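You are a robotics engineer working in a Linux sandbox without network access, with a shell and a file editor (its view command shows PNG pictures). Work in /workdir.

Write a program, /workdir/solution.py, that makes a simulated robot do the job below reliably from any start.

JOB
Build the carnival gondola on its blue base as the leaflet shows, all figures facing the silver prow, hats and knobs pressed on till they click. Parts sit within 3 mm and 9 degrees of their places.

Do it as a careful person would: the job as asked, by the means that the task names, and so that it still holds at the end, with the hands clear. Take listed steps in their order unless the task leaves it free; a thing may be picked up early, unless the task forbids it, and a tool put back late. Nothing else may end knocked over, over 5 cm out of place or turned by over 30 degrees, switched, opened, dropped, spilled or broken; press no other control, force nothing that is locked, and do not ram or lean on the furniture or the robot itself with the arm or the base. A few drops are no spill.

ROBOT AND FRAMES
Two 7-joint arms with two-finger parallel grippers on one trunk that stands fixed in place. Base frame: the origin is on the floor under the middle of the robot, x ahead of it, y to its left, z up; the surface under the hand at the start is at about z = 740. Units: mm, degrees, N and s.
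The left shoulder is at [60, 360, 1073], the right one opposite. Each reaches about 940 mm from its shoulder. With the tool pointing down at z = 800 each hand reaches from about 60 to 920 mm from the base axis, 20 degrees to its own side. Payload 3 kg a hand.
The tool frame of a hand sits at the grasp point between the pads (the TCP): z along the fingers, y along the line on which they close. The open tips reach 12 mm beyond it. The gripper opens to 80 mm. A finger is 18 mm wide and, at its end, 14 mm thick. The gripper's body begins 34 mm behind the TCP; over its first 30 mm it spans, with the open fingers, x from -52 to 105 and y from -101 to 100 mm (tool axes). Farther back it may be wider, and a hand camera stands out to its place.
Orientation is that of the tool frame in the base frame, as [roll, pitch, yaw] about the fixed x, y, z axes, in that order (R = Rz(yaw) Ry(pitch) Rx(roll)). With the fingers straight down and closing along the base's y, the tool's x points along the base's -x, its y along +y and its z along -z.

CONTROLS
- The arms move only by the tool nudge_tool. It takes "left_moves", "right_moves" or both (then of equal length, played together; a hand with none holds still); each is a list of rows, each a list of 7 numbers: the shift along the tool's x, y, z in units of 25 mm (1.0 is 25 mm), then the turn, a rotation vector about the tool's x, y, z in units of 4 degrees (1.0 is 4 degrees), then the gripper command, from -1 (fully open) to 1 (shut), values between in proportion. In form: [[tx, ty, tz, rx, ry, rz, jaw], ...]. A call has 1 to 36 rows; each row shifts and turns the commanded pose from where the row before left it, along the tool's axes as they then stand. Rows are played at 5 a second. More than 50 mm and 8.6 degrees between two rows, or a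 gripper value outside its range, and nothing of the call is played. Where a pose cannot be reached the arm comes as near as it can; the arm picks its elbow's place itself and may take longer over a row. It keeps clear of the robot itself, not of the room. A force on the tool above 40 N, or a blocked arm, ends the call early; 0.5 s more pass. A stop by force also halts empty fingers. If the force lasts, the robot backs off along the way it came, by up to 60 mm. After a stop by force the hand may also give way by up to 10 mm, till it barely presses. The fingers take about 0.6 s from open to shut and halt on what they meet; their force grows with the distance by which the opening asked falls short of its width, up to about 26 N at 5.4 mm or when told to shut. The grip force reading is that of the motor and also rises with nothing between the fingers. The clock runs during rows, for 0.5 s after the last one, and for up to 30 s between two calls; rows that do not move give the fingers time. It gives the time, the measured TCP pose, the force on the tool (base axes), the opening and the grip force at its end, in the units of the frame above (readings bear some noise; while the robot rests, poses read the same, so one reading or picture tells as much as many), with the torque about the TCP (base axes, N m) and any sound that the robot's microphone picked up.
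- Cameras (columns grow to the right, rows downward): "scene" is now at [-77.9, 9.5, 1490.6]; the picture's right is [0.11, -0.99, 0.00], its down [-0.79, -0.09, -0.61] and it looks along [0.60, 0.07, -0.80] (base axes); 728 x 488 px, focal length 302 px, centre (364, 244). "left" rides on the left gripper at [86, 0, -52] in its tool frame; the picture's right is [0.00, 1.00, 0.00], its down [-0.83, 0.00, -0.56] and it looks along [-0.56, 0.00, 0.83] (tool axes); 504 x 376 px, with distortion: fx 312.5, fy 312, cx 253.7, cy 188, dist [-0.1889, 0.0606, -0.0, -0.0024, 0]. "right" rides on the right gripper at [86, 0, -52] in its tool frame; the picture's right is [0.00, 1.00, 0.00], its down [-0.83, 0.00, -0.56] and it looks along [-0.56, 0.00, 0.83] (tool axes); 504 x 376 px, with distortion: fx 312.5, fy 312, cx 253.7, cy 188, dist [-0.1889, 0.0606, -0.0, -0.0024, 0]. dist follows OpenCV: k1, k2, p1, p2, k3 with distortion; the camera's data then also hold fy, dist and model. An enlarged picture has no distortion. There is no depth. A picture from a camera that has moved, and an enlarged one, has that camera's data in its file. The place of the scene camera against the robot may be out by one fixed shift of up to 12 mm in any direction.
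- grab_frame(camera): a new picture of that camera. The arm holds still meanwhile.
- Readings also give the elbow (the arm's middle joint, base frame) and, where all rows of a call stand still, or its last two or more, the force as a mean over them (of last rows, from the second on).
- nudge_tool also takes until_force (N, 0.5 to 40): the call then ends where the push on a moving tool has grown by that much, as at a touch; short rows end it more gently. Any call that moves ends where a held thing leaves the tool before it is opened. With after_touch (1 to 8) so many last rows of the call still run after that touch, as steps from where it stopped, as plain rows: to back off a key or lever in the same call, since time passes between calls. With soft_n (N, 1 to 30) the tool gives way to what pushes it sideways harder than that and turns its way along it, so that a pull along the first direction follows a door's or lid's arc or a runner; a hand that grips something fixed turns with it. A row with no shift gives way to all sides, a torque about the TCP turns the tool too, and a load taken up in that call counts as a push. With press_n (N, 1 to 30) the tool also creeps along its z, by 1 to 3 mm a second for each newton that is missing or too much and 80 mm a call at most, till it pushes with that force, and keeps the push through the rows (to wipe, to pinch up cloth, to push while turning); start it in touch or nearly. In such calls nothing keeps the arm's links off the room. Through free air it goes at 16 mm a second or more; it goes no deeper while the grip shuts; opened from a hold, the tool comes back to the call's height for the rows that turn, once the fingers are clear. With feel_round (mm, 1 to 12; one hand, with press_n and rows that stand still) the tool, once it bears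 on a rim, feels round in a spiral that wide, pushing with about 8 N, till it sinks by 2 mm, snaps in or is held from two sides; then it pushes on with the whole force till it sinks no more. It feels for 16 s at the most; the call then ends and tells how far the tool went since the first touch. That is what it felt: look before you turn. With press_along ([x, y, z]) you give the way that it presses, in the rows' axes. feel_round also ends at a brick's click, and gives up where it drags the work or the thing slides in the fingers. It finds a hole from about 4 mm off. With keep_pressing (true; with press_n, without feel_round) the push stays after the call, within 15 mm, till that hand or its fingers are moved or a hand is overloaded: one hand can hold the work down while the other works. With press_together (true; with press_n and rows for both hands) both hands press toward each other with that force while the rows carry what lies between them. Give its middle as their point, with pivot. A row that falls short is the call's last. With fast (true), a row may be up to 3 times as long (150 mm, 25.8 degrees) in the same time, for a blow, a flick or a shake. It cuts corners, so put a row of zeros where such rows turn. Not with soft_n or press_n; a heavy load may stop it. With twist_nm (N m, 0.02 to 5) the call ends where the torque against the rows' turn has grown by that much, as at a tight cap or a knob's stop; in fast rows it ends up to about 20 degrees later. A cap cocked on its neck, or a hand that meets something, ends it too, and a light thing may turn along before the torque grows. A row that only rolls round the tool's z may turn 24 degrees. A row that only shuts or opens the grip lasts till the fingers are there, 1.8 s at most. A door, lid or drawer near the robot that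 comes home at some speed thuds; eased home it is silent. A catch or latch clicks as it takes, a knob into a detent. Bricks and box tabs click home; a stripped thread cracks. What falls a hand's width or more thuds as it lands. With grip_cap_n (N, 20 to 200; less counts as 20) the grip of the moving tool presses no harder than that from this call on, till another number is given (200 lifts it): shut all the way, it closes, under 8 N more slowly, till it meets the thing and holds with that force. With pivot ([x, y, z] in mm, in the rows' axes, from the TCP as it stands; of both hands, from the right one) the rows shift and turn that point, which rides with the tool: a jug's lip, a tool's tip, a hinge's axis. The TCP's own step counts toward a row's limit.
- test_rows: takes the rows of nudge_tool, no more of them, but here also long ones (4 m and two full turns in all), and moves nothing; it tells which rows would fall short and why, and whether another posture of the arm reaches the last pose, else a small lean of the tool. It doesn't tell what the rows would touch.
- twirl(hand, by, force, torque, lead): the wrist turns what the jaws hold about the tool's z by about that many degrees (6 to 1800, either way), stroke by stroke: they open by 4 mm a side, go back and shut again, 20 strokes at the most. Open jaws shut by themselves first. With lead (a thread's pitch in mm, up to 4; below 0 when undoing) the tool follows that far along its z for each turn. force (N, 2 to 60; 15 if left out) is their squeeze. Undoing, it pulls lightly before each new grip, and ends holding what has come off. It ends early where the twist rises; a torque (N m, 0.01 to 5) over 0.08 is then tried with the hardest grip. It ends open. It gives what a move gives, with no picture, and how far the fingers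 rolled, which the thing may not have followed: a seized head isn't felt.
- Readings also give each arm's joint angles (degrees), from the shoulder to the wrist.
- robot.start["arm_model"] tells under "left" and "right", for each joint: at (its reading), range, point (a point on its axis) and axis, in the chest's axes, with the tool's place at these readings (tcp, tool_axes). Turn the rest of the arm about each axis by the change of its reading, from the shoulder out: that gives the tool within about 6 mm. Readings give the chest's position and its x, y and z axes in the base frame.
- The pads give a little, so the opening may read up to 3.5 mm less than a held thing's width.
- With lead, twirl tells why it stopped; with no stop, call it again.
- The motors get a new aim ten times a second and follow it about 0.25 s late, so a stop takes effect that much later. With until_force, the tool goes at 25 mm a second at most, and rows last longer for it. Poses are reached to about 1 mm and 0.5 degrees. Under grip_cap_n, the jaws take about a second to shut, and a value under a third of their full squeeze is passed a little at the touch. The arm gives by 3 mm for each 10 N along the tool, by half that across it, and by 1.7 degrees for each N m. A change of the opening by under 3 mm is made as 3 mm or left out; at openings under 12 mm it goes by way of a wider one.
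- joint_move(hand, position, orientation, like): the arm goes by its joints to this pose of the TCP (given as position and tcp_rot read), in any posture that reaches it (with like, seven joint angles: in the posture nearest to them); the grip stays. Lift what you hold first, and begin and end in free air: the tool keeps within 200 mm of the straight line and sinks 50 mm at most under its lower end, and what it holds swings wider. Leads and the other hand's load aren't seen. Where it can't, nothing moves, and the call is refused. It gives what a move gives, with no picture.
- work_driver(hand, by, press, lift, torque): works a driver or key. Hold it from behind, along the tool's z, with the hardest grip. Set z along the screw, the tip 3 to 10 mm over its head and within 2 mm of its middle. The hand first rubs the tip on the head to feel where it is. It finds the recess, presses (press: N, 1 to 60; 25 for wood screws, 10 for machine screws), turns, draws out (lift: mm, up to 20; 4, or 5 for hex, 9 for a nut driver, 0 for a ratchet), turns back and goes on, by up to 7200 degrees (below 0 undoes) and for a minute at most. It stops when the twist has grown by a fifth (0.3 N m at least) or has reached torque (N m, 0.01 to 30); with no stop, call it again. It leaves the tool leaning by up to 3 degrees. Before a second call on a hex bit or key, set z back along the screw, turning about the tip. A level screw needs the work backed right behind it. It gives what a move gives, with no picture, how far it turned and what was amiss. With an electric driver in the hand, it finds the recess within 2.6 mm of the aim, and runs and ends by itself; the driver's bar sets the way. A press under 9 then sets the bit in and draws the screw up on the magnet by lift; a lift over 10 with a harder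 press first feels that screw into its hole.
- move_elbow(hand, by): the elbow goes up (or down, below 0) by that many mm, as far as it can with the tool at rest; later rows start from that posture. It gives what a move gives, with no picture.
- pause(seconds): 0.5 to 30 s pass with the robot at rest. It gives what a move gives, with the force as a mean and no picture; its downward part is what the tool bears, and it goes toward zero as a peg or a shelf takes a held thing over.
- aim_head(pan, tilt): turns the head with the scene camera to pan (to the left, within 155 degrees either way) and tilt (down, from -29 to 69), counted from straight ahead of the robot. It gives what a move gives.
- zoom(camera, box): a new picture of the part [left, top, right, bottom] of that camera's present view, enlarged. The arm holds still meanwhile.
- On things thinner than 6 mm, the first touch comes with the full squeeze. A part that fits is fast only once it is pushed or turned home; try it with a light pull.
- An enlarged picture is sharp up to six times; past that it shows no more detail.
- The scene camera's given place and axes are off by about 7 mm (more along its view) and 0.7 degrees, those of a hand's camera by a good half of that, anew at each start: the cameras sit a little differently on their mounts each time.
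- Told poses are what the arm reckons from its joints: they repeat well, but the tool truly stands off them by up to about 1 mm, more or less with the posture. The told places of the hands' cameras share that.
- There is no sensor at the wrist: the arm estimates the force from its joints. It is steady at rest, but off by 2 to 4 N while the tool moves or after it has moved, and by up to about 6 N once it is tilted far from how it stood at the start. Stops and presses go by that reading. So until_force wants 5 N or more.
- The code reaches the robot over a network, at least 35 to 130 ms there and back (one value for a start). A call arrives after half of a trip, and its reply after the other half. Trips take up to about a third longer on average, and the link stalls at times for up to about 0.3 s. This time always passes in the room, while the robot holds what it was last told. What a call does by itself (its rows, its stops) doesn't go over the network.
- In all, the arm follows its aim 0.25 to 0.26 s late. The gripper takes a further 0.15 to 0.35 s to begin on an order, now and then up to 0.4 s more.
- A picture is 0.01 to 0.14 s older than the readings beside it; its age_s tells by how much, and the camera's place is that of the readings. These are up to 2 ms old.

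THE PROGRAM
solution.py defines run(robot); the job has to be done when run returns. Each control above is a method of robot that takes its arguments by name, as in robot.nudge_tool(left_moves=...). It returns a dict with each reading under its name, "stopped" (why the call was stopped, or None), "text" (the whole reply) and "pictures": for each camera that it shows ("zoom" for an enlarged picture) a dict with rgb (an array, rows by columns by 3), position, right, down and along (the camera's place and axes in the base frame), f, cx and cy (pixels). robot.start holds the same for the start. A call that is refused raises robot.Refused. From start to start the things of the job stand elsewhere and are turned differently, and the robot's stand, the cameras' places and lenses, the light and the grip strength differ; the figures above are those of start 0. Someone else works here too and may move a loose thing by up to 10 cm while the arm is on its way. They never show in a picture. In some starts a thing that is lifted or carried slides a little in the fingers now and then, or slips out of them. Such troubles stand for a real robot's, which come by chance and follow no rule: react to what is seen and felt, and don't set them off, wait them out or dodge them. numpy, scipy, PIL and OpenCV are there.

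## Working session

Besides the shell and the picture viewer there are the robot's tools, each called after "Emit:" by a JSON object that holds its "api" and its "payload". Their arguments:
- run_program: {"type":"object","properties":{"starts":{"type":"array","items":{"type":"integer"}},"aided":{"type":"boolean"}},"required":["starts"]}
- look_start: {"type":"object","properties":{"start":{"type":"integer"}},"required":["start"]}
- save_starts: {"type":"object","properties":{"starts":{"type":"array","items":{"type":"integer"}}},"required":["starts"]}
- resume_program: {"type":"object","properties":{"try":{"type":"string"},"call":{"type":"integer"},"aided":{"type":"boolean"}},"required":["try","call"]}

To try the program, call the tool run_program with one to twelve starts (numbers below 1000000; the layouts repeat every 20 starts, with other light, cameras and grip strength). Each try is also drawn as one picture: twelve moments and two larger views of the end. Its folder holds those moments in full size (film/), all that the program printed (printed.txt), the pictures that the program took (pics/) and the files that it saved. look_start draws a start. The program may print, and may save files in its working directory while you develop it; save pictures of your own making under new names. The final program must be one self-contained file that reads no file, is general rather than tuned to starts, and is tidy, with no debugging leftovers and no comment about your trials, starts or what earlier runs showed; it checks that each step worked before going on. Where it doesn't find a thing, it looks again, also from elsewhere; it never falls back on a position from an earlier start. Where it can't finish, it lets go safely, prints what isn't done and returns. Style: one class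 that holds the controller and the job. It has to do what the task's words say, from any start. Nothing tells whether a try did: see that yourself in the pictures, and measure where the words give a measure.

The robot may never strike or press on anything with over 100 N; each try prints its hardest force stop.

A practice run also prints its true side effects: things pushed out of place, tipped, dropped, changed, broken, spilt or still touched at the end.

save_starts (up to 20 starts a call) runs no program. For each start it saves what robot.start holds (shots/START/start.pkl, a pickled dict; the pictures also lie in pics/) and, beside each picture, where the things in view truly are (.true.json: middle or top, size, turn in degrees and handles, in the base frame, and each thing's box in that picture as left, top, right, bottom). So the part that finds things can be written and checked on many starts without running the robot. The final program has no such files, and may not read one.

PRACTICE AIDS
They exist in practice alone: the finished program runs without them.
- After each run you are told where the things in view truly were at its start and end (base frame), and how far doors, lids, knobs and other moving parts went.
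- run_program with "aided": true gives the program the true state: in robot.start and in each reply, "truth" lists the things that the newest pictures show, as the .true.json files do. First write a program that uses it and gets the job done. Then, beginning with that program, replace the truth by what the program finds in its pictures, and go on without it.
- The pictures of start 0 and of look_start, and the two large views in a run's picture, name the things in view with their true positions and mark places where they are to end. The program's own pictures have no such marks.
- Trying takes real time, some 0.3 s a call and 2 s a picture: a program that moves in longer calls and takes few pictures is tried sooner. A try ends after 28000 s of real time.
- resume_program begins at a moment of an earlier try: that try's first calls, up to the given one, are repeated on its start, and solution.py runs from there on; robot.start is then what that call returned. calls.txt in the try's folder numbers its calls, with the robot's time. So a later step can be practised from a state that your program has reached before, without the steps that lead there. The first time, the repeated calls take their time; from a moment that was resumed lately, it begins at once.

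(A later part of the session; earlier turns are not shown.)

Emit:
{"api": "run_program", "payload": {"starts": [201,210,211,212,213,214,215,216,217,218]}}

```text
start 201: the program ran to its end; ended at 2111 s after 945 calls; force stops 0; side effects: none; picture: runs/030_start201/film.png
truly, at the start (base frame, mm): gondola hull middle [446.0, -120.0, 773.0], turned -90.0 degrees; red seat middle [587.0, 309.0, 767.0], turned 125.0 degrees; pink lady figure middle [679.0, 96.0, 765.0], turned 124.0 degrees; purple gentleman figure middle [404.0, 81.0, 776.0], turned 56.0 degrees; striped gondolier figure middle [462.0, 245.0, 776.0], turned -105.0 degrees; silver prow comb middle [633.0, -369.0, 793.0], turned -90.0 degrees; gold stern curl middle [573.0, -360.0, 783.0], turned -90.0 degrees; wooden oar middle [513.0, -379.0, 797.0], turned -90.0 degrees; little lantern middle [485.0, -339.0, 775.0], turned 131.0 degrees; red striped pole middle [583.0, -465.0, 810.0], turned -90.0 degrees; blue striped pole middle [518.0, -465.0, 810.0], turned -90.0 degrees; straw hat middle [404.0, 140.0, 756.0], turned -14.0 degrees; black hat middle [583.0, 229.0, 757.0], turned -90.0 degrees; gold knob middle [596.0, -369.0, 758.0], turned 5.0 degrees; gold knob middle [606.0, -404.0, 758.0], turned -26.0 degrees; gondola work board middle [508.0, -120.0, 754.0], turned -90.0 degrees
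truly, at the end (base frame, mm): gondola hull middle [575.0, -120.0, 789.0], turned -90.0 degrees; red seat middle [575.0, -84.0, 796.0], turned -90.0 degrees; pink lady figure middle [576.0, -87.0, 812.0], turned -90.0 degrees; purple gentleman figure middle [576.0, -148.0, 800.0], turned -89.0 degrees; striped gondolier figure middle [575.0, -40.0, 823.0], turned -90.0 degrees; silver prow comb middle [576.0, -248.0, 827.0], turned -90.0 degrees; gold stern curl middle [574.0, -2.0, 817.0], turned -90.0 degrees; wooden oar middle [537.0, -7.0, 796.0], turned -90.0 degrees; little lantern middle [576.0, -205.0, 807.0], turned 91.0 degrees; red striped pole middle [630.0, -84.0, 809.0], turned -57.0 degrees; blue striped pole middle [630.0, -159.0, 809.0], turned -64.0 degrees; straw hat middle [575.0, -40.0, 847.0], turned -45.0 degrees; black hat middle [576.0, -152.0, 825.0], turned -90.0 degrees; gold knob middle [630.0, -84.0, 868.0], turned -92.0 degrees

start 210: the program ran to its end; ended at 1426 s after 885 calls; force stops 0; side effects: none; picture: runs/030_start210/film.png
truly, at the start (base frame, mm): gondola hull middle [552.0, -52.0, 773.0], turned -84.0 degrees; red seat middle [726.0, 200.0, 772.0], turned -117.0 degrees; pink lady figure middle [489.0, -107.0, 776.0], turned -88.0 degrees; purple gentleman figure middle [572.0, 307.0, 776.0], turned -21.0 degrees; striped gondolier figure middle [780.0, 161.0, 765.0], turned 117.0 degrees; silver prow comb middle [733.0, -319.0, 793.0], turned -90.0 degrees; gold stern curl middle [673.0, -310.0, 783.0], turned -90.0 degrees; wooden oar middle [613.0, -329.0, 797.0], turned -90.0 degrees; little lantern middle [756.0, -417.0, 775.0], turned -55.0 degrees; red striped pole middle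 [683.0, -415.0, 810.0], turned -90.0 degrees; blue striped pole middle [618.0, -415.0, 810.0], turned -90.0 degrees; straw hat middle [764.0, 267.0, 756.0], turned -21.0 degrees; black hat middle [683.0, 279.0, 757.0], turned -90.0 degrees; gold knob middle [766.0, -365.0, 758.0], turned 39.0 degrees; gold knob middle [669.0, -388.0, 758.0], turned -19.0 degrees; gondola work board middle [608.0, -70.0, 754.0], turned -90.0 degrees
truly, at the end (base frame, mm): gondola hull middle [675.0, -70.0, 789.0], turned -90.0 degrees; red seat middle [675.0, -33.0, 796.0], turned -90.0 degrees; pink lady figure middle [675.0, -36.0, 812.0], turned -89.0 degrees; purple gentleman figure middle [675.0, -98.0, 800.0], turned -90.0 degrees; striped gondolier figure middle [675.0, 10.0, 823.0], turned -90.0 degrees; silver prow comb middle [675.0, -198.0, 827.0], turned -90.0 degrees; gold stern curl middle [675.0, 49.0, 817.0], turned -90.0 degrees; wooden oar middle [637.0, 43.0, 796.0], turned -90.0 degrees; little lantern middle [675.0, -155.0, 807.0], turned 0.0 degrees; red striped pole middle [730.0, -35.0, 809.0], turned -48.0 degrees; blue striped pole middle [730.0, -110.0, 809.0], turned -81.0 degrees; straw hat middle [675.0, 10.0, 847.0], turned -48.0 degrees; black hat middle [675.0, -101.0, 825.0], turned -92.0 degrees; gold knob middle [730.0, -35.0, 868.0], turned -52.0 degrees

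start 211: the program ran to its end; ended at 1264 s after 764 calls; force stops 0; side effects: none; picture: runs/030_start211/film.png
truly, at the start (base frame, mm): gondola hull middle [396.0, 80.0, 773.0], turned -90.0 degrees; red seat middle [340.0, 340.0, 772.0], turned 158.0 degrees; pink lady figure middle [655.0, 296.0, 765.0], turned -155.0 degrees; purple gentleman figure middle [317.0, 128.0, 776.0], turned -100.0 degrees; striped gondolier figure middle [528.0, 479.0, 776.0], turned -93.0 degrees; silver prow comb middle [583.0, -170.0, 793.0], turned -90.0 degrees; gold stern curl middle [523.0, -161.0, 783.0], turned -90.0 degrees; wooden oar middle [463.0, -180.0, 797.0], turned -90.0 degrees; little lantern middle [646.0, -203.0, 764.0], turned 142.0 degrees; red striped pole middle [533.0, -265.0, 810.0], turned -90.0 degrees; blue striped pole middle [468.0, -265.0, 810.0], turned -90.0 degrees; straw hat middle [327.0, 76.0, 756.0], turned -131.0 degrees; black hat middle [533.0, 429.0, 757.0], turned -90.0 degrees; gold knob middle [418.0, -190.0, 758.0], turned 76.0 degrees; gold knob middle [403.0, -240.0, 758.0], turned 27.0 degrees; canal base middle [533.0, 80.0, 763.0], turned -90.0 degrees
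truly, at the end (base frame, mm): gondola hull middle [525.0, 80.0, 789.0], turned -90.0 degrees; red seat middle [525.0, 117.0, 796.0], turned -90.0 degrees; pink lady figure middle [526.0, 113.0, 812.0], turned -89.0 degrees; purple gentleman figure middle [525.0, 52.0, 800.0], turned -90.0 degrees; striped gondolier figure middle [525.0, 160.0, 823.0], turned -88.0 degrees; silver prow comb middle [526.0, -48.0, 827.0], turned -90.0 degrees; gold stern curl middle [525.0, 198.0, 817.0], turned -90.0 degrees; wooden oar middle [487.0, 193.0, 796.0], turned -90.0 degrees; little lantern middle [525.0, -5.0, 807.0], turned 90.0 degrees; red striped pole middle [580.0, 115.0, 809.0], turned -30.0 degrees; blue striped pole middle [580.0, 40.0, 809.0], turned -70.0 degrees; straw hat middle [525.0, 160.0, 847.0], turned -145.0 degrees; black hat middle [525.0, 49.0, 825.0], turned -91.0 degrees; gold knob middle [580.0, 115.0, 868.0], turned -59.0 degrees; gold knob middle [580.0, 40.0, 868.0], turned -18.0 degrees; red tape gun middle [487.0, -686.0, 769.0], turned 10.0 degrees

start 212: the program ran to its end; ended at 1158 s after 728 calls; force stops 0; side effects: none; picture: runs/030_start212/film.png
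truly, at the start (base frame, mm): gondola hull middle [383.0, -158.0, 773.0], turned 89.0 degrees; red seat middle [528.0, 265.0, 772.0], turned -8.0 degrees; pink lady figure middle [346.0, 136.0, 776.0], turned 94.0 degrees; purple gentleman figure middle [655.0, 358.0, 749.0], turned -93.0 degrees; striped gondolier figure middle [436.0, 262.0, 776.0], turned -42.0 degrees; silver prow comb middle [583.0, -269.0, 793.0], turned -90.0 degrees; gold stern curl middle [523.0, -260.0, 783.0], turned -90.0 degrees; wooden oar middle [463.0, -279.0, 797.0], turned -90.0 degrees; little lantern middle [655.0, -298.0, 764.0], turned 166.0 degrees; red striped pole middle [533.0, -365.0, 810.0], turned -90.0 degrees; blue striped pole middle [468.0, -365.0, 810.0], turned -90.0 degrees; straw hat middle [684.0, 297.0, 745.0], turned 162.0 degrees; black hat middle [533.0, 329.0, 757.0], turned -90.0 degrees; gold knob middle [536.0, -333.0, 758.0], turned 176.0 degrees; gold knob middle [426.0, -356.0, 758.0], turned -56.0 degrees; canal base middle [533.0, -20.0, 763.0], turned -90.0 degrees
truly, at the end (base frame, mm): gondola hull middle [525.0, -20.0, 789.0], turned -90.0 degrees; red seat middle [525.0, 16.0, 796.0], turned -90.0 degrees; pink lady figure middle [526.0, 13.0, 812.0], turned -90.0 degrees; purple gentleman figure middle [526.0, -48.0, 800.0], turned -89.0 degrees; striped gondolier figure middle [526.0, 60.0, 823.0], turned -90.0 degrees; silver prow comb middle [525.0, -148.0, 827.0], turned -90.0 degrees; gold stern curl middle [525.0, 98.0, 817.0], turned -90.0 degrees; wooden oar middle [487.0, 93.0, 796.0], turned -90.0 degrees; little lantern middle [526.0, -105.0, 807.0], turned 180.0 degrees; red striped pole middle [580.0, 15.0, 809.0],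 turned -61.0 degrees; blue striped pole middle [580.0, -60.0, 809.0], turned -64.0 degrees; straw hat middle [526.0, 60.0, 847.0], turned 147.0 degrees; black hat middle [526.0, -51.0, 825.0], turned -89.0 degrees; gold knob middle [580.0, 15.0, 868.0], turned -84.0 degrees; red tape gun middle [487.0, -786.0, 769.0], turned 10.0 degrees

start 213: the program ran to its end; ended at 1440 s after 899 calls; force stops 0; side effects: none; picture: runs/030_start213/film.png
truly, at the start (base frame, mm): gondola hull middle [396.0, -20.0, 773.0], turned -90.0 degrees; red seat middle [402.0, 204.0, 772.0], turned 144.0 degrees; pink lady figure middle [594.0, 317.0, 776.0], turned 42.0 degrees; purple gentleman figure middle [668.0, 209.0, 765.0], turned -21.0 degrees; striped gondolier figure middle [416.0, 277.0, 776.0], turned -83.0 degrees; silver prow comb middle [583.0, -269.0, 793.0], turned -90.0 degrees; gold stern curl middle [523.0, -260.0, 783.0], turned -90.0 degrees; wooden oar middle [463.0, -279.0, 797.0], turned -90.0 degrees; little lantern middle [630.0, -332.0, 764.0], turned -131.0 degrees; red striped pole middle [533.0, -365.0, 810.0], turned -90.0 degrees; blue striped pole middle [468.0, -365.0, 810.0], turned -90.0 degrees; straw hat middle [587.0, 366.0, 756.0], turned -59.0 degrees; black hat middle [533.0, 329.0, 757.0], turned -90.0 degrees; gold knob middle [426.0, -340.0, 758.0], turned 156.0 degrees; canal base middle [533.0, -20.0, 763.0], turned -90.0 degrees; gondola work board middle [458.0, -20.0, 754.0], turned -90.0 degrees
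truly, at the end (base frame, mm): gondola hull middle [525.0, -20.0, 789.0], turned -90.0 degrees; red seat middle [525.0, 17.0, 796.0], turned -90.0 degrees; pink lady figure middle [524.0, 14.0, 812.0], turned -88.0 degrees; purple gentleman figure middle [525.0, -48.0, 800.0], turned -89.0 degrees; striped gondolier figure middle [524.0, 60.0, 823.0], turned -90.0 degrees; silver prow comb middle [526.0, -148.0, 827.0], turned -90.0 degrees; gold stern curl middle [524.0, 98.0, 817.0], turned -89.0 degrees; wooden oar middle [487.0, 93.0, 796.0], turned -90.0 degrees; little lantern middle [526.0, -105.0, 807.0], turned 0.0 degrees; red striped pole middle [580.0, 15.0, 809.0], turned -67.0 degrees; blue striped pole middle [580.0, -60.0, 809.0], turned -62.0 degrees; straw hat middle [524.0, 60.0, 847.0], turned -104.0 degrees; black hat middle [525.0, -51.0, 826.0], turned -90.0 degrees; red tape gun middle [487.0, -786.0, 769.0], turned 10.0 degrees

start 214: the program ran to its end; ended at 3401 s after 1068 calls; force stops 0; side effects: go lord on the floor; picture: runs/030_start214/film.png
truly, at the start (base frame, mm): gondola hull middle [496.0, -70.0, 773.0], turned -90.0 degrees; red seat middle [661.0, 363.0, 761.0], turned 121.0 degrees; pink lady figure middle [576.0, 336.0, 776.0], turned -46.0 degrees; purple gentleman figure middle [551.0, 269.0, 776.0], turned 9.0 degrees; striped gondolier figure middle [686.0, 156.0, 776.0], turned -113.0 degrees; silver prow comb middle [683.0, -320.0, 793.0], turned -90.0 degrees; gold stern curl middle [623.0, -311.0, 783.0], turned -90.0 degrees; wooden oar middle [563.0, -330.0, 797.0], turned -90.0 degrees; little lantern middle [751.0, -419.0, 764.0], turned -78.0 degrees; red striped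 pole middle [633.0, -415.0, 810.0], turned -90.0 degrees; blue striped pole middle [568.0, -415.0, 810.0], turned -90.0 degrees; straw hat middle [826.0, 247.0, 745.0], turned 108.0 degrees; black hat middle [633.0, 279.0, 757.0], turned -90.0 degrees; gold knob middle [612.0, -362.0, 758.0], turned 14.0 degrees; gold knob middle [516.0, -290.0, 758.0], turned -2.0 degrees; gondola work board middle [558.0, -70.0, 754.0], turned -90.0 degrees
truly, at the end (base frame, mm): gondola hull middle [625.0, -71.0, 789.0], turned -90.0 degrees; red seat middle [625.0, -34.0, 796.0], turned -90.0 degrees; pink lady figure middle [625.0, -37.0, 812.0], turned -91.0 degrees; purple gentleman figure middle [256.0, 49.0, 9.0], turned 177.0 degrees; striped gondolier figure middle [625.0, 9.0, 823.0], turned -89.0 degrees; silver prow comb middle [624.0, -199.0, 827.0], turned -90.0 degrees; gold stern curl middle [625.0, 48.0, 817.0], turned -90.0 degrees; wooden oar middle [587.0, 43.0, 796.0], turned -90.0 degrees; little lantern middle [624.0, -156.0, 807.0], turned 0.0 degrees; red striped pole middle [680.0, -35.0, 809.0], turned -58.0 degrees; blue striped pole middle [680.0, -110.0, 809.0], turned -84.0 degrees; straw hat middle [625.0, 9.0, 847.0], turned 91.0 degrees; black hat middle [633.0, 279.0, 757.0], turned -90.0 degrees; gold knob middle [680.0, -35.0, 868.0], turned -60.0 degrees

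start 215: the program ran to its end; ended at 1064 s after 690 calls; force stops 0; side effects: none; picture: runs/030_start215/film.png
truly, at the start (base frame, mm): gondola hull middle [404.0, 42.0, 773.0], turned 93.0 degrees; red seat middle [634.0, 243.0, 768.0], turned -125.0 degrees; pink lady figure middle [480.0, 409.0, 765.0], turned 33.0 degrees; purple gentleman figure middle [310.0, 4.0, 776.0], turned -133.0 degrees; striped gondolier figure middle [327.0, 162.0, 776.0], turned -71.0 degrees; silver prow comb middle [583.0, -270.0, 793.0], turned -90.0 degrees; gold stern curl middle [523.0, -261.0, 783.0], turned -90.0 degrees; wooden oar middle [463.0, -280.0, 797.0], turned -90.0 degrees; little lantern middle [648.0, -308.0, 764.0], turned 161.0 degrees; red striped pole middle [533.0, -365.0, 810.0], turned -90.0 degrees; blue striped pole middle [468.0, -365.0, 810.0], turned -90.0 degrees; straw hat middle [434.0, 320.0, 756.0], turned 101.0 degrees; black hat middle [533.0, 329.0, 757.0], turned -90.0 degrees; gold knob middle [370.0, -320.0, 758.0], turned 13.0 degrees; gold knob middle [530.0, -308.0, 758.0], turned 35.0 degrees; canal base middle [533.0, -20.0, 763.0], turned -90.0 degrees
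truly, at the end (base frame, mm): gondola hull middle [525.0, -20.0, 789.0], turned -90.0 degrees; red seat middle [525.0, 17.0, 796.0], turned -90.0 degrees; pink lady figure middle [525.0, 14.0, 812.0], turned -91.0 degrees; purple gentleman figure middle [526.0, -48.0, 800.0], turned -90.0 degrees; striped gondolier figure middle [525.0, 60.0, 823.0], turned -90.0 degrees; silver prow comb middle [525.0, -148.0, 827.0], turned -90.0 degrees; gold stern curl middle [525.0, 99.0, 817.0], turned -90.0 degrees; wooden oar middle [487.0, 93.0, 796.0], turned -90.0 degrees; little lantern middle [526.0, -105.0, 807.0], turned -180.0 degrees; red striped pole middle [580.0, 15.0, 809.0], turned -54.0 degrees; blue striped pole middle [580.0, -60.0, 809.0], turned -71.0 degrees; straw hat middle [525.0, 60.0, 847.0], turned 81.0 degrees; black hat middle [526.0, -51.0, 826.0], turned -92.0 degrees; gold knob middle [580.0, -60.0, 868.0], turned -82.0 degrees; gold knob middle [580.0, 15.0, 868.0], turned 69.0 degrees; red tape gun middle [487.0, -786.0, 769.0], turned 10.0 degrees

start 216: the program ran to its end; ended at 1225 s after 781 calls; force stops 0; side effects: none; picture: runs/030_start216/film.png
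truly, at the start (base frame, mm): gondola hull middle [396.0, -70.0, 773.0], turned -90.0 degrees; red seat middle [659.0, 144.0, 761.0], turned -64.0 degrees; pink lady figure middle [327.0, -63.0, 776.0], turned -6.0 degrees; purple gentleman figure middle [364.0, 161.0, 776.0], turned 153.0 degrees; striped gondolier figure middle [432.0, 240.0, 776.0], turned -83.0 degrees; silver prow comb middle [583.0, -319.0, 793.0], turned -90.0 degrees; gold stern curl middle [523.0, -310.0, 783.0], turned -90.0 degrees; wooden oar middle [463.0, -329.0, 797.0], turned -90.0 degrees; little lantern middle [436.0, -410.0, 775.0], turned -23.0 degrees; red striped pole middle [533.0, -415.0, 810.0], turned -90.0 degrees; blue striped pole middle [468.0, -415.0, 810.0], turned -90.0 degrees; straw hat middle [362.0, 117.0, 756.0], turned -135.0 degrees; black hat middle [533.0, 279.0, 757.0], turned -90.0 degrees; gold knob middle [562.0, -311.0, 758.0], turned -89.0 degrees; gold knob middle [563.0, -381.0, 758.0], turned 95.0 degrees; gondola leaflet middle [827.0, -12.0, 873.0], turned -93.0 degrees
truly, at the end (base frame, mm): gondola hull middle [525.0, -70.0, 789.0], turned -90.0 degrees; red seat middle [525.0, -34.0, 796.0], turned -90.0 degrees; pink lady figure middle [525.0, -37.0, 812.0], turned -89.0 degrees; purple gentleman figure middle [526.0, -98.0, 800.0], turned -90.0 degrees; striped gondolier figure middle [526.0, 10.0, 823.0], turned -90.0 degrees; silver prow comb middle [525.0, -198.0, 827.0], turned -90.0 degrees; gold stern curl middle [525.0, 48.0, 817.0], turned -89.0 degrees; wooden oar middle [487.0, 43.0, 796.0], turned -90.0 degrees; little lantern middle [525.0, -155.0, 807.0], turned -180.0 degrees; red striped pole middle [580.0, -35.0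, 809.0], turned -43.0 degrees; blue striped pole middle [580.0, -110.0, 809.0], turned -47.0 degrees; straw hat middle [526.0, 10.0, 847.0], turned -160.0 degrees; black hat middle [526.0, -102.0, 825.0], turned -90.0 degrees; gold knob middle [580.0, -110.0, 868.0], turned -33.0 degrees; gold knob middle [580.0, -35.0, 868.0], turned 80.0 degrees; red tape gun middle [487.0, -836.0, 769.0], turned 10.0 degrees

start 217: the program ran to its end; ended at 1296 s after 791 calls; force stops 0; side effects: none; picture: runs/030_start217/film.png
truly, at the start (base frame, mm): gondola hull middle [396.0, -20.0, 773.0], turned -90.0 degrees; red seat middle [392.0, 278.0, 772.0], turned 26.0 degrees; pink lady figure middle [606.0, 221.0, 776.0], turned 152.0 degrees; purple gentleman figure middle [340.0, 122.0, 776.0], turned -110.0 degrees; striped gondolier figure middle [455.0, 266.0, 776.0], turned -78.0 degrees; silver prow comb middle [583.0, -270.0, 793.0], turned -90.0 degrees; gold stern curl middle [523.0, -261.0, 783.0], turned -90.0 degrees; wooden oar middle [463.0, -280.0, 797.0], turned -90.0 degrees; little lantern middle [615.0, -350.0, 775.0], turned 101.0 degrees; red striped pole middle [533.0, -365.0, 810.0], turned -90.0 degrees; blue striped pole middle [468.0, -365.0, 810.0], turned -90.0 degrees; straw hat middle [471.0, 354.0, 756.0], turned 103.0 degrees; black hat middle [533.0, 329.0, 757.0], turned -90.0 degrees; gold knob middle [527.0, -332.0, 758.0], turned 37.0 degrees; gold knob middle [564.0, -357.0, 758.0], turned -83.0 degrees; canal base middle [533.0, -20.0, 763.0], turned -90.0 degrees
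truly, at the end (base frame, mm): gondola hull middle [525.0, -20.0, 789.0], turned -90.0 degrees; red seat middle [525.0, 16.0, 796.0], turned -90.0 degrees; pink lady figure middle [525.0, 13.0, 812.0], turned -91.0 degrees; purple gentleman figure middle [526.0, -48.0, 800.0], turned -90.0 degrees; striped gondolier figure middle [525.0, 60.0, 823.0], turned -90.0 degrees; silver prow comb middle [526.0, -149.0, 827.0], turned -90.0 degrees; gold stern curl middle [525.0, 98.0, 817.0], turned -90.0 degrees; wooden oar middle [487.0, 93.0, 796.0], turned -90.0 degrees; little lantern middle [526.0, -106.0, 807.0], turned 0.0 degrees; red striped pole middle [580.0, 15.0, 809.0], turned -49.0 degrees; blue striped pole middle [580.0, -60.0, 809.0], turned -62.0 degrees; straw hat middle [525.0, 60.0, 847.0], turned 74.0 degrees; black hat middle [526.0, -52.0, 825.0], turned -91.0 degrees; gold knob middle [580.0, -60.0, 868.0], turned -66.0 degrees; gold knob middle [580.0, 15.0, 868.0], turned -70.0 degrees; red tape gun middle [487.0, -786.0, 769.0], turned 10.0 degrees

start 218: the program ran to its end; ended at 1084 s after 719 calls; force stops 0; side effects: none; picture: runs/030_start218/film.png
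truly, at the start (base frame, mm): gondola hull middle [496.0, -20.0, 773.0], turned -90.0 degrees; red seat middle [742.0, 279.0, 761.0], turned -6.0 degrees; pink lady figure middle [445.0, 3.0, 776.0], turned -93.0 degrees; purple gentleman figure middle [436.0, 183.0, 776.0], turned 85.0 degrees; striped gondolier figure middle [548.0, 316.0, 776.0], turned 95.0 degrees; silver prow comb middle [683.0, -269.0, 793.0], turned -90.0 degrees; gold stern curl middle [623.0, -260.0, 783.0], turned -90.0 degrees; wooden oar middle [563.0, -279.0, 797.0], turned -90.0 degrees; little lantern middle [730.0, -251.0, 764.0], turned -74.0 degrees; red striped pole middle [633.0, -365.0, 810.0], turned -90.0 degrees; blue striped pole middle [568.0, -365.0, 810.0], turned -90.0 degrees; straw hat middle [676.0, 195.0, 756.0], turned 121.0 degrees; black hat middle [633.0, 329.0, 757.0], turned -90.0 degrees; gold knob middle [536.0, -358.0, 758.0], turned 40.0 degrees; gold knob middle [494.0, -334.0, 758.0], turned 81.0 degrees; canal base middle [633.0, -20.0, 763.0], turned -90.0 degrees
truly, at the end (base frame, mm): gondola hull middle [625.0, -20.0, 789.0], turned -90.0 degrees; red seat middle [625.0, 16.0, 796.0], turned -90.0 degrees; pink lady figure middle [626.0, 13.0, 812.0], turned -91.0 degrees; purple gentleman figure middle [625.0, -48.0, 800.0], turned -89.0 degrees; striped gondolier figure middle [626.0, 60.0, 823.0], turned -92.0 degrees; silver prow comb middle [624.0, -148.0, 827.0], turned -90.0 degrees; gold stern curl middle [625.0, 98.0, 817.0], turned -90.0 degrees; wooden oar middle [587.0, 93.0, 796.0], turned -90.0 degrees; red striped pole middle [680.0, 15.0, 809.0], turned -65.0 degrees; blue striped pole middle [680.0, -60.0, 809.0], turned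 -64.0 degrees; straw hat middle [626.0, 60.0, 847.0], turned 123.0 degrees; black hat middle [625.0, -52.0, 825.0], turned -91.0 degrees; gold knob middle [680.0, 15.0, 868.0], turned -67.0 degrees
```

```bash
cd /workdir; for s in 201 210 211 212 213 214 215 216 217 218; do echo == $s; grep -E "Trouble|END|built|Not in|NOT DONE|REFUSED|calib" runs/030_start$s/log.txt | cut -c1-170; done; grep -n "PLAN gentleman" -A22 runs/030_start214/log.txt | cut -c1-220 | head -70
```

```text
== 201
calib 0.6876576208670133
calib 0.6770486601038485
The gondola is built.
END not done: [] t 2110.9 cpu 1150
== 210
calib 0.6358333387187832
calib 0.6864562363244422
Trouble: the gondolier slipped out of the fingers
Trouble: the gondolier slipped out of the fingers
Trouble: the second knob slipped out of the fingers
The gondola is built.
END not done: [] t 1426.1 cpu 287
== 211
calib 0.6925729472402897
calib 0.6745238782677309
Trouble: the red pole slipped out of the fingers
The gondola is built.
END not done: [] t 1264.3 cpu 272
== 212
calib 0.6696355198751546
calib 0.6509948925168596
The gondola is built.
END not done: [] t 1157.7 cpu 187
== 213
calib 0.6921907347515777
calib 0.6761120530726095
Trouble: the hull slipped out of the fingers
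Trouble: the curl slipped out of the fingers
Trouble: there is no way to grip the curl
Trouble: there is no way to grip the curl
Trouble: there is no way to grip the curl
Trouble: there is no way to grip the curl
Trouble: there is no way to grip the curl
Trouble: there is no way to grip the curl
Trouble: there is no way to grip the curl
The gondola is built.
END not done: [] t 1439.6 cpu 250
== 214
calib 0.6429971026044353
calib 0.6838608986308575
Trouble: the gentleman slipped out of the fingers
Trouble: stopped (left hand): the held thing left the tool; the commanded pose is now the measured one
Trouble: the gentleman is not to be seen
Trouble: the gentleman is not to be seen
Trouble: the gentleman is not to be seen
Not in place: gentleman, black hat
END not done: ['gentleman', 'black hat'] t 3400.6 cpu 2367
== 215
calib 0.6655550405832881
calib 0.6937036197564524
The gondola is built.
END not done: [] t 1063.7 cpu 222
== 216
calib 0.6649558299975958
calib 0.68933084908032
Trouble: the gondolier slipped out of the fingers
   NOT DONE first knob 1.82 0.5 t 1103.4
The gondola is built.
END not done: [] t 1224.6 cpu 260
== 217
calib 0.6916302951526607
calib 0.6792578460437765
Trouble: the hull is not where it was
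The gondola is built.
END not done: [] t 1296.4 cpu 406
== 218
calib 0.6496651681750245
calib 0.6596243076085703
The gondola is built.
END not done: [] t 1084.0 cpu 182
90:PLAN gentleman direct left 0.06 37 37 tilts [0, 0] call 367
91-   pregrasp 0.97 [ 0.13 -0.02  0.48]
92-   grip 15.2 17 [ 0.03  0.01 -0.17 -0.11  0.23 -0.14]
93-   # 378 joint_move ['heard: thud', 'stopped (left hand): the held thing left the tool; the commanded pose is now the measured one']
94-Trouble: the gentleman slipped out of the fingers
95-   # 379 joint_move ['heard: thud, thud', 'stopped (left hand): the held thing left the tool; the commanded pose is now the measured one']
96-Trouble: stopped (left hand): the held thing left the tool; the commanded pose is now the measured one
97-   spot gentleman [0.06 0.1  0.1  0.08 0.09 0.08 0.1  0.12 0.08 0.1 ]
98-   spot gentleman [0.06 0.1  0.1  0.08 0.09 0.08 0.1  0.12 0.08 0.1 ]
99-   spot gentleman [0.05 0.12 0.15 0.1  0.08 0.15 0.12 0.09 0.08 0.28]
100-   spot gentleman [0.05 0.03 0.13 0.18 0.02 0.13 0.14 0.22]
101-   spot gentleman [0.   0.07 0.15 0.17 0.15 0.07 0.17 0.14]
102-   spot gentleman [0.   0.09 0.08 0.13 0.01 0.01]
103-   spot gentleman [0.06 0.08 0.01 0.33 0.1  0.03 0.1  0.14 0.13 0.11 0.08]
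104-   spot gentleman [0.   0.12 0.13 0.05 0.02 0.02]
105-   spot gentleman [0.03 0.13 0.08 0.08 0.11 0.18 0.1  0.07]
106-   spot gentleman [0.03 0.05 0.05 0.14 0.08 0.24]
107-   spot gentleman [0.   0.16 0.05 0.12 0.08 0.17]
108-   spot gentleman [0.   0.02 0.07 0.19 0.15 0.18 0.09 0.28 0.14 0.09]
109-Trouble: the gentleman is not to be seen
110-   base [633.   -70.07 764.56  -0.     0.   -89.98] [0.77 0.75]
111-   spot gentleman [0.03 0.1  0.09 0.08 0.09 0.08 0.1  0.1  0.09 0.08]
112-   spot gentleman [0.03 0.1  0.09 0.08 0.09 0.08 0.1  0.1  0.09 0.08]
```

```bash
cd /workdir && head -90 runs/030_start201/log.txt | cut -c1-170
```

```text
calib 0.6876576208670133
calib 0.6770486601038485
   base [ 583.41 -119.95  766.34    0.     -0.    -90.01] [0.8  0.75]
   spot hull [0.43 0.43 0.2  0.23 0.59]
   spot red pole [1.]
   spot blue pole [1.1]
   spot oar [1.06]
   spot comb [0.78]
   spot seat [0.35 0.4  0.73]
   spot curl [0.91]
   spot lady [0.24 0.78]
   spot gondolier [0.8]
   spot gentleman [0.85]
   spot lantern [0.09 0.33 0.71]
   spot black hat [0.5  0.58 0.37 0.53 0.39 0.45 0.67 0.45 0.3  0.61]
   spot straw hat [0.75]
   spot first knob [0.58 0.1  0.12 0.17 0.12 0.02 0.05 0.07 0.08 0.06]
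   spot second knob [0.1  0.12 0.17 0.12 0.13 0.02 0.05 0.07 0.08 0.06]
   inspect hull 2 0.14 [ 851.81 -442.88  759.44 -100.35 -103.66   33.69] 
   inspect hull 3 0.14 [ 835.59 -469.88  766.71 -125.73  127.36    9.66] 
   inspect red pole 2 1.01 [ 582.95 -464.79  755.02   -0.05   -0.01    2.85] 
   inspect blue pole 2 1.08 [ 517.92 -464.96  754.56   -0.07   -0.01   -0.72] 
   inspect oar 2 0.63 [ 514.02 -345.31  760.74    7.62   -1.92  -83.21] 
   inspect oar 3 0.99 [ 513.17 -351.8   755.4     2.2     2.02  -89.86] 
   inspect comb 2 0.95 [ 632.95 -359.42  754.82    1.47    1.53  -90.02] 
   inspect seat 2 0.97 [586.93 302.49 746.31 -11.32  20.96 122.09] 
   inspect curl 2 1.02 [ 572.96 -359.73  754.9     0.28    0.21  -89.97] 
   inspect lady 2 1.05 [678.94  96.31 739.55   0.08  -0.05 124.32] 
   inspect gondolier 2 0.96 [ 462.04  245.1   750.35    0.04   -0.07 -105.08] 
   inspect gentleman 2 0.94 [403.71  81.14 750.35  -0.05  -0.09  56.33] 
   inspect lantern 2 0.95 [ 485.08 -338.92  750.35    0.17   -0.12   40.72] 
   inspect black hat 2 0.35 [ 827.2  -451.17  779.5   -85.18  -29.3     8.15] 
   inspect black hat 3 0.25 [ 823.33 -452.84  780.23  -87.72  -21.83   16.03] 
   inspect straw hat 2 1.03 [403.78 140.16 750.39   0.07  -0.2   -0.36] 
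   inspect first knob 2 1.15 [ 609.6  -395.64  757.23   76.35  -47.53    8.62] 
   spot hull [0.06 0.43 0.43 0.24]
   spot black hat [0.5  0.45 0.39 0.89]
   spot second knob [0.1  0.23 0.22 0.13 0.12 0.11 0.14 0.21 0.15 0.13]
   inspect hull 2 0.34 [ 443.97 -141.58  750.14   10.84    0.72   89.09] 
   inspect hull 3 0.46 [ 455.19 -125.18  783.61 -111.46 -110.8    28.14] 
   inspect black hat 2 1.14 [583.03 232.49 750.38  -0.21   0.08 150.02] 
   spot hull [0.   0.53 0.49 0.33]
   spot second knob [0.28 0.39 0.23 0.51 0.46 0.09 0.05 0.07 0.04 0.04]
   inspect hull 2 0.27 [ 786.84 -527.91  805.99  -74.49   73.82  -70.07] 
   inspect hull 3 0.25 [ 832.97 -571.65  857.04 -120.07 -119.81   14.58] 
   inspect second knob 2 0.0 [ 596.4  -448.79  748.92   -7.66 -111.3    42.57] 
   inspect second knob 3 0.0 [ 590.41 -483.19  756.09  -84.35  -29.22  -27.05] 
   spot hull [0.  0.4 0.4]
   spot second knob [0.32 0.29 0.43 0.46 0.23]
   inspect second knob 2 0.04 [ 594.83 -446.71  760.43  -11.7   -98.05   71.6 ] 
   inspect second knob 3 0.01 [ 591.05 -454.43  752.55   -7.36    5.27    0.05] 
   spot hull [0.03 0.39 0.04 0.42]
   spot second knob [1.15]
   inspect second knob 2 1.08 [ 596.76 -378.04  757.27  -28.49 -106.95 -103.75] 
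   spot hull [0.04 0.49 0.44 0.68 0.31 0.43]
   inspect hull 2 0.1 [ 680.41 -528.93  777.2   124.37    5.29   -7.07] 
   inspect hull 3 0.08 [ 691.33 -530.6   783.2    60.54   -0.65    4.92] 
   spot hull [0.02 0.87]
   inspect hull 2 0.54 [ 453.56 -137.93  785.67 -113.58 -115.53   17.65] 
   inspect hull 3 0.53 [ 446.48 -134.91  790.58 -127.34 -126.55   -3.76] 
   spot hull [0.05 1.3 ]
   inspect hull 2 1.15 [ 446.41 -119.7   750.45    0.03    0.07  -89.95] 
PLAN hull direct left 0.0 70 70 tilts [0, 0] call 309
   pregrasp 1.12 [-0.26 -0.11 -0.13]
   grip 49.5 50 [ 0.13  0.34 -0.98  0.06  0.01  0.18]
   size_up 0.96 [0.65 0.54 0.89 0.76] moved [-0.16  0.37  0.81 -0.17  0.02  0.08] drift [-0.49  0.21  0.02] rel [-0.27  0.83 28.48 -0.29  0.1   0.11] par [-0.34 -0.38  0.
   size_up 0.93 [0.65 0.57 0.92 0.76] moved [-0.19 -0.06 -0.09 -0.07  0.03 -0.04] drift [-0.25  0.01 -0.01] rel [-0.52 -0.13 14.81  0.16  0.08  0.06] par [-0.19 -0.4   0.
   in 0.11 [ 0.58  0.29 -0.11 -0.06 -0.02 -0.06] [-2.7, 0.6, 3.5]
   size_up 0.86 [0.71 0.58 0.92 0.79] moved [-0.18  0.58  0.01 -0.22  0.03  0.03] drift [-0.18 -0.26  0.25] rel [-0.35  0.25 -0.07 -0.22  0.03  0.02] par [-0.02 -0.07  0.
   DONE hull 0.48 0.2 t 1169.5
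PLAN curl direct right 0.42 24 24 tilts [15, 15] call 336
   pregrasp 1.07 [0.02 0.02 0.26]
   grip 4.0 4 [ 0.32  0.36  0.33  0.23 -0.19 -0.15]
   size_up 0.96 [0.77 0.84 0.73 0.84 0.51 0.68 0.68 0.75] moved [-0.25 -0.29 -0.34  0.21  0.11  0.32] drift [-1.5  -0.62 -1.38] rel [-0.13 -0.01 33.67  0.53  0.17  0.36] 
   size_up 0.91 [0.79 0.84 0.79 0.81 0.51 0.73 0.74 0.79] moved [-0.18 -0.04  0.07 -0.05  0.05  0.05] drift [-1.6  -0.92 -1.27] rel [-0.22 -0.02 21.37  0.12  0.33 -0.17] 
   in 0.07 [-1.09 -0.81 -0.37 -0.03  0.37  0.2 ] [-0.1, -3.6, 3.1]
   size_up 0.88 [0.7  0.84 0.75 0.77 0.56 0.84 0.72 0.76] moved [-0.73 -0.07  0.82  0.69  0.51 -0.14] drift [-1.64 -0.64 -0.59] rel [-0.15  0.08  0.16  0.72  0.76 -0.15] 
   DONE curl 0.39 1.1 t 1225.5
PLAN comb direct right 0.05 24 24 tilts [2, 0] call 376
   pregrasp 0.95 [ 0.05 -0.26 -0.07]
   grip 4.0 4 [-0.18  0.34 -0.12 -0.08  0.06 -0.03]
   size_up 0.98 [0.69 0.77 0.73 0.84 0.33 0.67 0.85 0.82] moved [-0.61 -0.44  0.32 -0.15  0.5  -0.13] drift [ 0.81 -0.78 -0.31] rel [-0.08  0.9  34.52 -0.54  0.08 -0.04] 
   size_up 0.98 [0.69 0.76 0.73 0.83 0.33 0.7  0.82 0.82] moved [-0.03  0.25  0.35  0.23 -0.13 -0.17] drift [ 0.27 -0.64 -0.47] rel [ 0.11 -0.1  20.6  -0.29 -0.04 -0.15] 
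   in 0.59 [ 0.21 -0.55 -0.6  -0.19  0.04  0.14] [-1.3, -1.1, 3.2]
   size_up 0.98 [0.68 0.77 0.72 0.78 0.43 0.76 0.83 0.81] moved [ 0.24  0.07  0.26 -0.72  1.32 -0.44] drift [ 0.16 -0.36 -0.33] rel [-0.36 -0.04  0.35 -0.85  1.43 -0.6 ] 
   DONE comb 0.74 1.8 t 1269.0
PLAN seat direct left 2.14 59 53 tilts [20, 0] call 410
   pregrasp 1.18 [-0.12 -0.04 -0.01]
   grip 33.2 33 [ 0.22 -0.71 -0.28 -0.12 -0.09 -0.17]
   size_up 0.99 [0.81 0.83 0.61 0.66 0.68 0.68 0.5  0.46] moved [-0.86 -0.63  0.15  0.13  0.01  0.14] drift [ 0.75 -0.58  0.34] rel [-0.91 -0.21 36.98  0.17  0.11  0.01] 
```

```bash
cd /workdir; ls -la runs/030_start214/rec.pkl runs/030_start201/rec.pkl runs/030_start213/rec.pkl
cat dev/cl.py; python dev/cl.py 030_start214 left 366 384; cat dev/slips.py
```

```text
-rw-r--r-- 1 agent agent  83716742 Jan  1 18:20 runs/030_start201/rec.pkl
-rw-r--r-- 1 agent agent  68164693 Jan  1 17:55 runs/030_start213/rec.pkl
-rw-r--r-- 1 agent agent 152203324 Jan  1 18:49 runs/030_start214/rec.pkl
"""python dev/cl.py RUN hand first last : calls of a run"""
import pickle,sys,numpy as np
run,h,a,b=sys.argv[1:5]; f=open('/workdir/runs/%s/rec.pkl'%run,'rb')
for i in range(int(b)+1):
    n,k,o=pickle.load(f)
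    if i>=int(a) and n!='zoom':
        w=k.get('hand') or ','.join('%s%d'%(x[0],len(v)) for x,v in k.items() if 'moves' in x)
        print(i,n[:5],w,*([o] if isinstance(o,str) else [o[h+'_position'],o[h+'_wrist_force'],o[h+'_width'],o[h+'_gripper_force'],*([np.round(o[h+'_joint angles']).astype(int)] if len(sys.argv)>5 else [])]))
368 nudge l2 [624.3, -37.5, 852.9] [-0.2, 0.5, -0.1] 37.2 0.1
369 nudge l1 [624.0, -37.2, 875.4] [-2.6, -0.8, -0.1] 37.2 0.2
370 joint left [550.6, 268.9, 875.9] [-1.5, -1.3, -1.1] 37.2 0.1
371 nudge l5 [550.8, 268.9, 822.5] [-0.8, -0.5, 0.1] 37.2 0.1
372 pause  [550.8, 268.9, 822.5] [-0.8, -0.5, -0.1] 37.2 0.0
374 nudge l12 [551.3, 268.8, 790.2] [-2.7, -0.4, 1.6] 37.2 0.0
375 nudge l2 [551.2, 268.7, 790.2] [-2.6, 0.3, 1.9] 15.2 37.4
376 nudge l9 [551.4, 268.6, 832.3] [-0.6, 0.9, -1.8] 15.2 38.0
377 nudge l5 [550.8, 268.9, 906.3] [0.0, 0.0, 1.3] 15.2 38.6
378 joint left [569.1, 176.8, 906.8] [-2.3, -0.8, 1.0] 0.0 28.2
379 joint left [569.1, 176.8, 906.7] [-2.3, -0.8, 1.0] 0.0 28.5
380 joint left [404.4, 418.6, 993.2] [-2.5, -0.1, -1.2] 0.0 29.4
381 joint left [239.8, 660.2, 1079.8] [0.0, -0.8, 0.3] 0.0 29.1
382 joint right [240.5, 660.0, 1079.1] [-1.3, -0.1, 1.6] 0.0 28.5
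383 joint right [240.4, 660.0, 1079.2] [-1.9, 0.3, 1.9] 0.0 28.5
384 pause  [240.2, 660.1, 1079.2] [-1.9, 0.3, 2.0] 0.0 28.9
import glob,re,numpy as np
for f in sorted(glob.glob('/workdir/runs/0[1-9][0-9]_*/log.txt')):
    L=open(f).read().split('\n'); b=None
    for i,l in enumerate(L):
        if l.strip().startswith('base') and b is None: b=np.array(re.search(r'\[(.*?)\]',l).group(1).split()[:3],float)
        m=re.match('Trouble: the (.*) slipped',l)
        if m:
            how=L[i-1].split()[2] if len(L[i-1].split())>2 else ''; p=None; nxt=''
            for k in L[i+1:]:
                if k.strip().startswith('inspect '+m.group(1)): p=np.array(re.search(r'\[(.*?)\]',k).group(1).split()[:3],float)-b
                if k.startswith(('PLAN','Trouble')): nxt=k[:45]; break
            print(f.split('/')[3][:3],f.split('/')[3][9:],m.group(1),how[:5],None if p is None else np.array([-p[1],p[0],p[2]]).round().astype(int),nxt.replace(m.group(1),'').replace('PLAN','')[:22])
```

```bash
cd /workdir && grep -n "PLAN hull" -A75 runs/030_start213/log.txt | cut -c1-170 | head -120; grep -n "PLAN" runs/030_start213/log.txt
```

```text
34:PLAN hull direct left 0.03 70 70 tilts [1, 0] call 115
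35-   pregrasp 1.16 [ 0.02  0.03 -0.48]
36-   grip 49.7 50 [-0.13  0.18  0.22  0.18  0.09  0.18]
37-   # 125 nudge_tool ['stopped in row 2 (left hand): the held thing left the tool; the commanded pose is now the measured one']
38-Trouble: the hull slipped out of the fingers
39-   base [533.34 -19.32 766.29  -0.     0.   -89.95] [0.78 0.79]
40-   spot hull [0.05 1.09]
41-   inspect hull 2 0.92 [396.64 -20.76 750.53   0.39  -0.68 -89.24] 
42:PLAN hull direct right 0.04 70 70 tilts [1, 0] call 155
43-   pregrasp 1.07 [-0.7   0.63 -0.42]
44-   grip 49.7 50 [ 0.54  0.09  0.5  -0.03  0.12 -0.05]
45-   size_up 1.03 [0.66 0.64 0.88 0.87] moved [-0.04 -0.24  0.18 -0.39  0.03  0.1 ] drift [-0.29  1.3  -0.89] rel [ 0.78  0.63 28.22 -0.15  0.26 -0.11] par [-0.91 -1.18 
46-   size_up 0.99 [0.67 0.69 0.89 0.83] moved [ 0.13 -0.02  0.2  -0.09 -0.05  0.03] drift [ 0.02  1.15 -0.76] rel [-0.11  0.24 15.04 -0.25  0.22 -0.07] par [-0.82 -0.87 
47-   in 0.54 [-0.35 -0.36 -0.53 -0.05 -0.12  0.07] [-3.0, 0.4, 3.3]
48-   size_up 0.88 [0.66 0.67 0.87 0.87] moved [-0.37  0.28  0.39 -0.1  -0.03 -0.11] drift [-0.18  1.07 -0.29] rel [-0.36  0.32  0.01 -0.07 -0.06 -0.05] par [-0.83 -0.91 
49-   DONE hull 0.51 0.1 t 275.9
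50-PLAN curl direct left 0.13 24 24 tilts [0, 0] call 186
51-   pregrasp 1.15 [ 0.19  0.17 -0.02]
52-   grip 4.0 4 [-0.39  0.27 -0.17  0.    0.19 -0.29]
53-   # 202 joint_move ['stopped (left hand): the held thing left the tool; the commanded pose is now the measured one']
54-Trouble: the curl slipped out of the fingers
55-   base [533.36 -19.68 766.31  -0.     0.   -90.02] [0.78 0.76]
56-   spot curl [0.05 0.03 0.17 0.23 0.3  0.2  0.14 1.06]
57-   inspect curl 2 1.04 [533.8  -63.17 781.61 -77.85 -38.39 -41.88] 
58-Trouble: there is no way to grip the curl
59-   base [533.41 -19.8  765.18  -0.     0.   -89.92] [0.71 0.71]
60-   inspect curl 2 0.98 [533.66 -62.92 780.41 -78.05 -38.56 -41.86] 
61-Trouble: there is no way to grip the curl
62-   base [532.94 -19.94 764.74  -0.01   0.   -89.87] [0.75 0.72]
63-   inspect curl 2 1.01 [533.77 -63.03 780.6  -77.95 -38.39 -41.8 ] 
64-Trouble: there is no way to grip the curl
65-   base [532.86 -19.78 764.75  -0.     0.   -89.86] [0.76 0.73]
66-   inspect curl 2 1.06 [533.9  -63.26 781.38 -77.74 -38.32 -41.83] 
67-Trouble: there is no way to grip the curl
68-   base [533.13 -19.14 766.98  -0.     0.   -89.98] [0.8  0.78]
69-   inspect curl 2 1.12 [534.11 -63.47 781.64 -77.88 -38.31 -42.04] 
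70-Trouble: there is no way to grip the curl
71-   base [533.44 -19.16 766.19  -0.     0.   -90.01] [0.79 0.71]
72-   inspect curl 2 1.13 [534.21 -63.49 781.64 -77.68 -38.34 -42.12] 
73-Trouble: there is no way to grip the curl
74-   base [533.31 -19.41 766.38  -0.     0.   -90.02] [0.78 0.75]
75-   inspect curl 2 1.1 [534.19 -63.14 781.56 -77.67 -38.33 -42.01] 
76-Trouble: there is no way to grip the curl
77-   base [533.11 -19.41 766.3   -0.     0.   -90.01] [0.79 0.82]
78-PLAN comb direct right 0.03 24 24 tilts [2, 0] call 314
79-   pregrasp 1.06 [-0.22 -0.12 -0.1 ]
80-   grip 4.0 4 [-0.81 -0.31 -0.49 -0.14 -0.05  0.06]
81-   size_up 1.02 [0.78 0.87 0.68 0.83 0.57 0.67 0.81 0.81] moved [-0.25  0.04  0.24 -0.07  0.41 -0.09] drift [-1.11  0.16 -0.63] rel [-0.98  0.33 34.77  0.38  0.46 -0.2
82-   size_up 1.03 [0.8  0.88 0.69 0.81 0.55 0.71 0.8  0.82] moved [ 0.02  0.11 -0.25  0.03 -0.01  0.03] drift [-0.72  0.98 -0.41] rel [ 0.36  0.01 20.8   0.08 -0.05 -0.1
83-   in -0.18 [-0.03 -0.08  0.19  0.08 -0.05  0.12] [0.3, -1.6, 2.6]
84-   size_up 0.97 [0.76 0.82 0.63 0.75 0.53 0.8  0.8  0.83] moved [0.03 0.26 0.05 1.43 0.7  0.07] drift [-0.78  0.72 -0.6 ] rel [-0.47  0.47  0.41  1.42  0.53  0.24] par
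85-   DONE comb 0.55 1.5 t 565.1
86-PLAN seat direct right 0.55 53 53 tilts [0, 0] call 352
87-   pregrasp 1.05 [-0.5   0.26 -0.12]
88-   grip 33.1 33 [-0.18 -0.27 -0.31  0.04 -0.13 -0.08]
89-   size_up 0.93 [0.71 0.8  0.61 0.76 0.52 0.64 0.7  0.72] moved [ 0.26  0.27 -0.11  0.03 -0.31 -0.01] drift [-1.4   0.56 -0.63] rel [-0.05  0.07 36.85  0.23 -0.4   0.1
90-   size_up 1.01 [0.75 0.86 0.69 0.72 0.61 0.73 0.69 0.68] moved [-0.05  0.11  0.29  0.02  0.07  0.09] drift [-1.29  0.8  -0.7 ] rel [-0.12  0.49 23.96  0.32  0.19  0.1
91-   in 0.36 [-0.14 -0.03 -0.4   0.42 -0.19 -0.19] [0.4, 0.9, 2.6]
92-   size_up 0.89 [0.67 0.85 0.62 0.62 0.68 0.91 0.71 0.73] moved [-0.02  0.32  0.26  0.4   0.23  0.14] drift [-0.79  0.9  -0.41] rel [0.07 0.37 0.19 0.44 0.14 0.19] par
93-   DONE seat 0.31 0.5 t 626.8
94-PLAN lantern direct right 0.14 34 34 tilts [7, 8] call 391
95-   pregrasp 1.06 [-0.23  0.55  0.61]
96-   grip 13.7 14 [ 0.46 -0.04 -0.18  0.15 -0.2   0.01]
97-   size_up 0.96 [0.71 0.69 0.52 0.78] moved [ 0.06 -0.23 -0.17  0.41 -0.06  0.15] drift [-1.34  0.02 -0.57] rel [ 0.62 -0.8  31.54  0.45  0.08  0.52] par [ 0.64  0.19 
98-   size_up 0.91 [0.72 0.67 0.5  0.78] moved [-0.02  0.    0.2  -0.22 -0.   -0.16] drift [-0.74  0.39 -1.07] rel [ 0.31  0.01 19.78 -0.33  0.32 -0.03] par [ 0.86  0.17 
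99-   in -0.33 [-0.02  0.34  0.33  0.19  0.27  0.08] [0.0, 0.1, 3.0]
100-   size_up 0.88 [0.65 0.66 0.58 0.76] moved [0.37 0.19 0.12 0.26 0.4  1.43] drift [-0.4   0.91 -0.66] rel [ 0.19  0.06 -0.14  0.35  0.51  1.42] par [ 0.99 -0.01 -0.26
101-   DONE lantern 0.43 1.6 t 671.8
102-PLAN gondolier direct right 0.01 37 37 tilts [0, 0] call 420
103-   pregrasp 0.96 [-1.09 -0.2   0.02]
104-   grip 15.1 17 [ 0.12  0.24  0.5   0.03  0.03 -0.15]
105-   size_up 1.00 [0.69 0.82 0.7  0.71] moved [-0.32  0.27  0.04  0.87 -0.18  0.15] drift [-3.32 -0.63 -1.43] rel [-0.98  0.32 29.91  0.76  0.19 -0.01] par [ 1.21  0.16
106-   size_up 0.95 [0.7  0.71 0.73 0.74] moved [-0.04 -0.06  0.12 -0.03  0.05  0.16] drift [-4.06 -0.75 -1.77] rel [ 0.1   0.14 17.26  0.26  0.2   0.16] par [ 0.94 -0.05
107-   in 0.26 [-0.08  0.48 -0.25  0.3  -0.13 -0.16] [-0.7, -0.5, 4.9]
108-   size_up 0.90 [0.66 0.68 0.74 0.75] moved [ 0.13 -0.46 -0.03  0.12  0.03  0.13] drift [-1.81  0.42 -0.92] rel [ 0.06 -0.37  0.12  0.21 -0.02  0.24] par [ 1.01 -0.14
109-   DONE gondolier 0.48 0.3 t 726.7
110-PLAN lady direct left 0.85 37 30 tilts [15, 15] call 454
111-   pregrasp 1.13 [0.04 0.04 0.21]
112-   grip 15.5 17 [ 0.25 -0.28  0.24  0.02 -0.01 -0.07]
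113-   size_up 0.89 [0.64 0.66 0.51 0.57] moved [-0.4   0.13  0.26  0.62  0.22 -1.92] drift [ 1.21 -0.85  0.41] rel [-1.22 -0.67 29.95  0.49 -0.12 -1.48] par [ 0.73  0.54
114-   size_up 0.89 [0.63 0.7  0.46 0.58] moved [ 0.14  0.05  0.12  0.07 -0.07  0.04] drift [ 0.86 -0.54  0.11] rel [ 0.24 -0.09 17.47  0.06 -0.27  0.16] par [ 0.79  0.57
115-   in 0.16 [ 0.5  -0.24 -0.3  -0.09  0.23 -0.14] [1.7, 1.0, 1.4]
116-   size_up 0.82 [0.59 0.72 0.51 0.58] moved [-0.38 -0.09  0.17  0.32 -0.76  1.91] drift [ 0.85 -0.43  0.41] rel [-0.15  0.31  0.1   0.32 -0.78  1.88] par [ 0.56  0.17
117-   DONE lady 0.53 2.1 t 790.7
34:PLAN hull direct left 0.03 70 70 tilts [1, 0] call 115
42:PLAN hull direct right 0.04 70 70 tilts [1, 0] call 155
50:PLAN curl direct left 0.13 24 24 tilts [0, 0] call 186
78:PLAN comb direct right 0.03 24 24 tilts [2, 0] call 314
86:PLAN seat direct right 0.55 53 53 tilts [0, 0] call 352
94:PLAN lantern direct right 0.14 34 34 tilts [7, 8] call 391
102:PLAN gondolier direct right 0.01 37 37 tilts [0, 0] call 420
110:PLAN lady direct left 0.85 37 30 tilts [15, 15] call 454
118:PLAN gentleman direct left 0.03 37 37 tilts [0, 0] call 489
134:PLAN straw hat direct left 0.09 35 35 tilts [0, 0] call 541
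145:PLAN black hat direct left 0.17 45 45 tilts [0, 0] call 576
154:PLAN oar direct right 2.31 24 17 tilts [27, 30] call 607
162:PLAN red pole direct right 0.0 31 31 tilts [0, 0] call 648
170:PLAN blue pole direct right 0.07 31 31 tilts [0, 0] call 684
178:PLAN first knob direct left 3.38 34 34 tilts [45, 45] call 718
191:PLAN second knob direct right 3.5 34 34 tilts [38, 52] call 766
212:PLAN curl haul right 4.66 13 25 tilts [0, 0] call 829
217:PLAN curl direct right 4.06 24 30 tilts [60, 22] call 858
```

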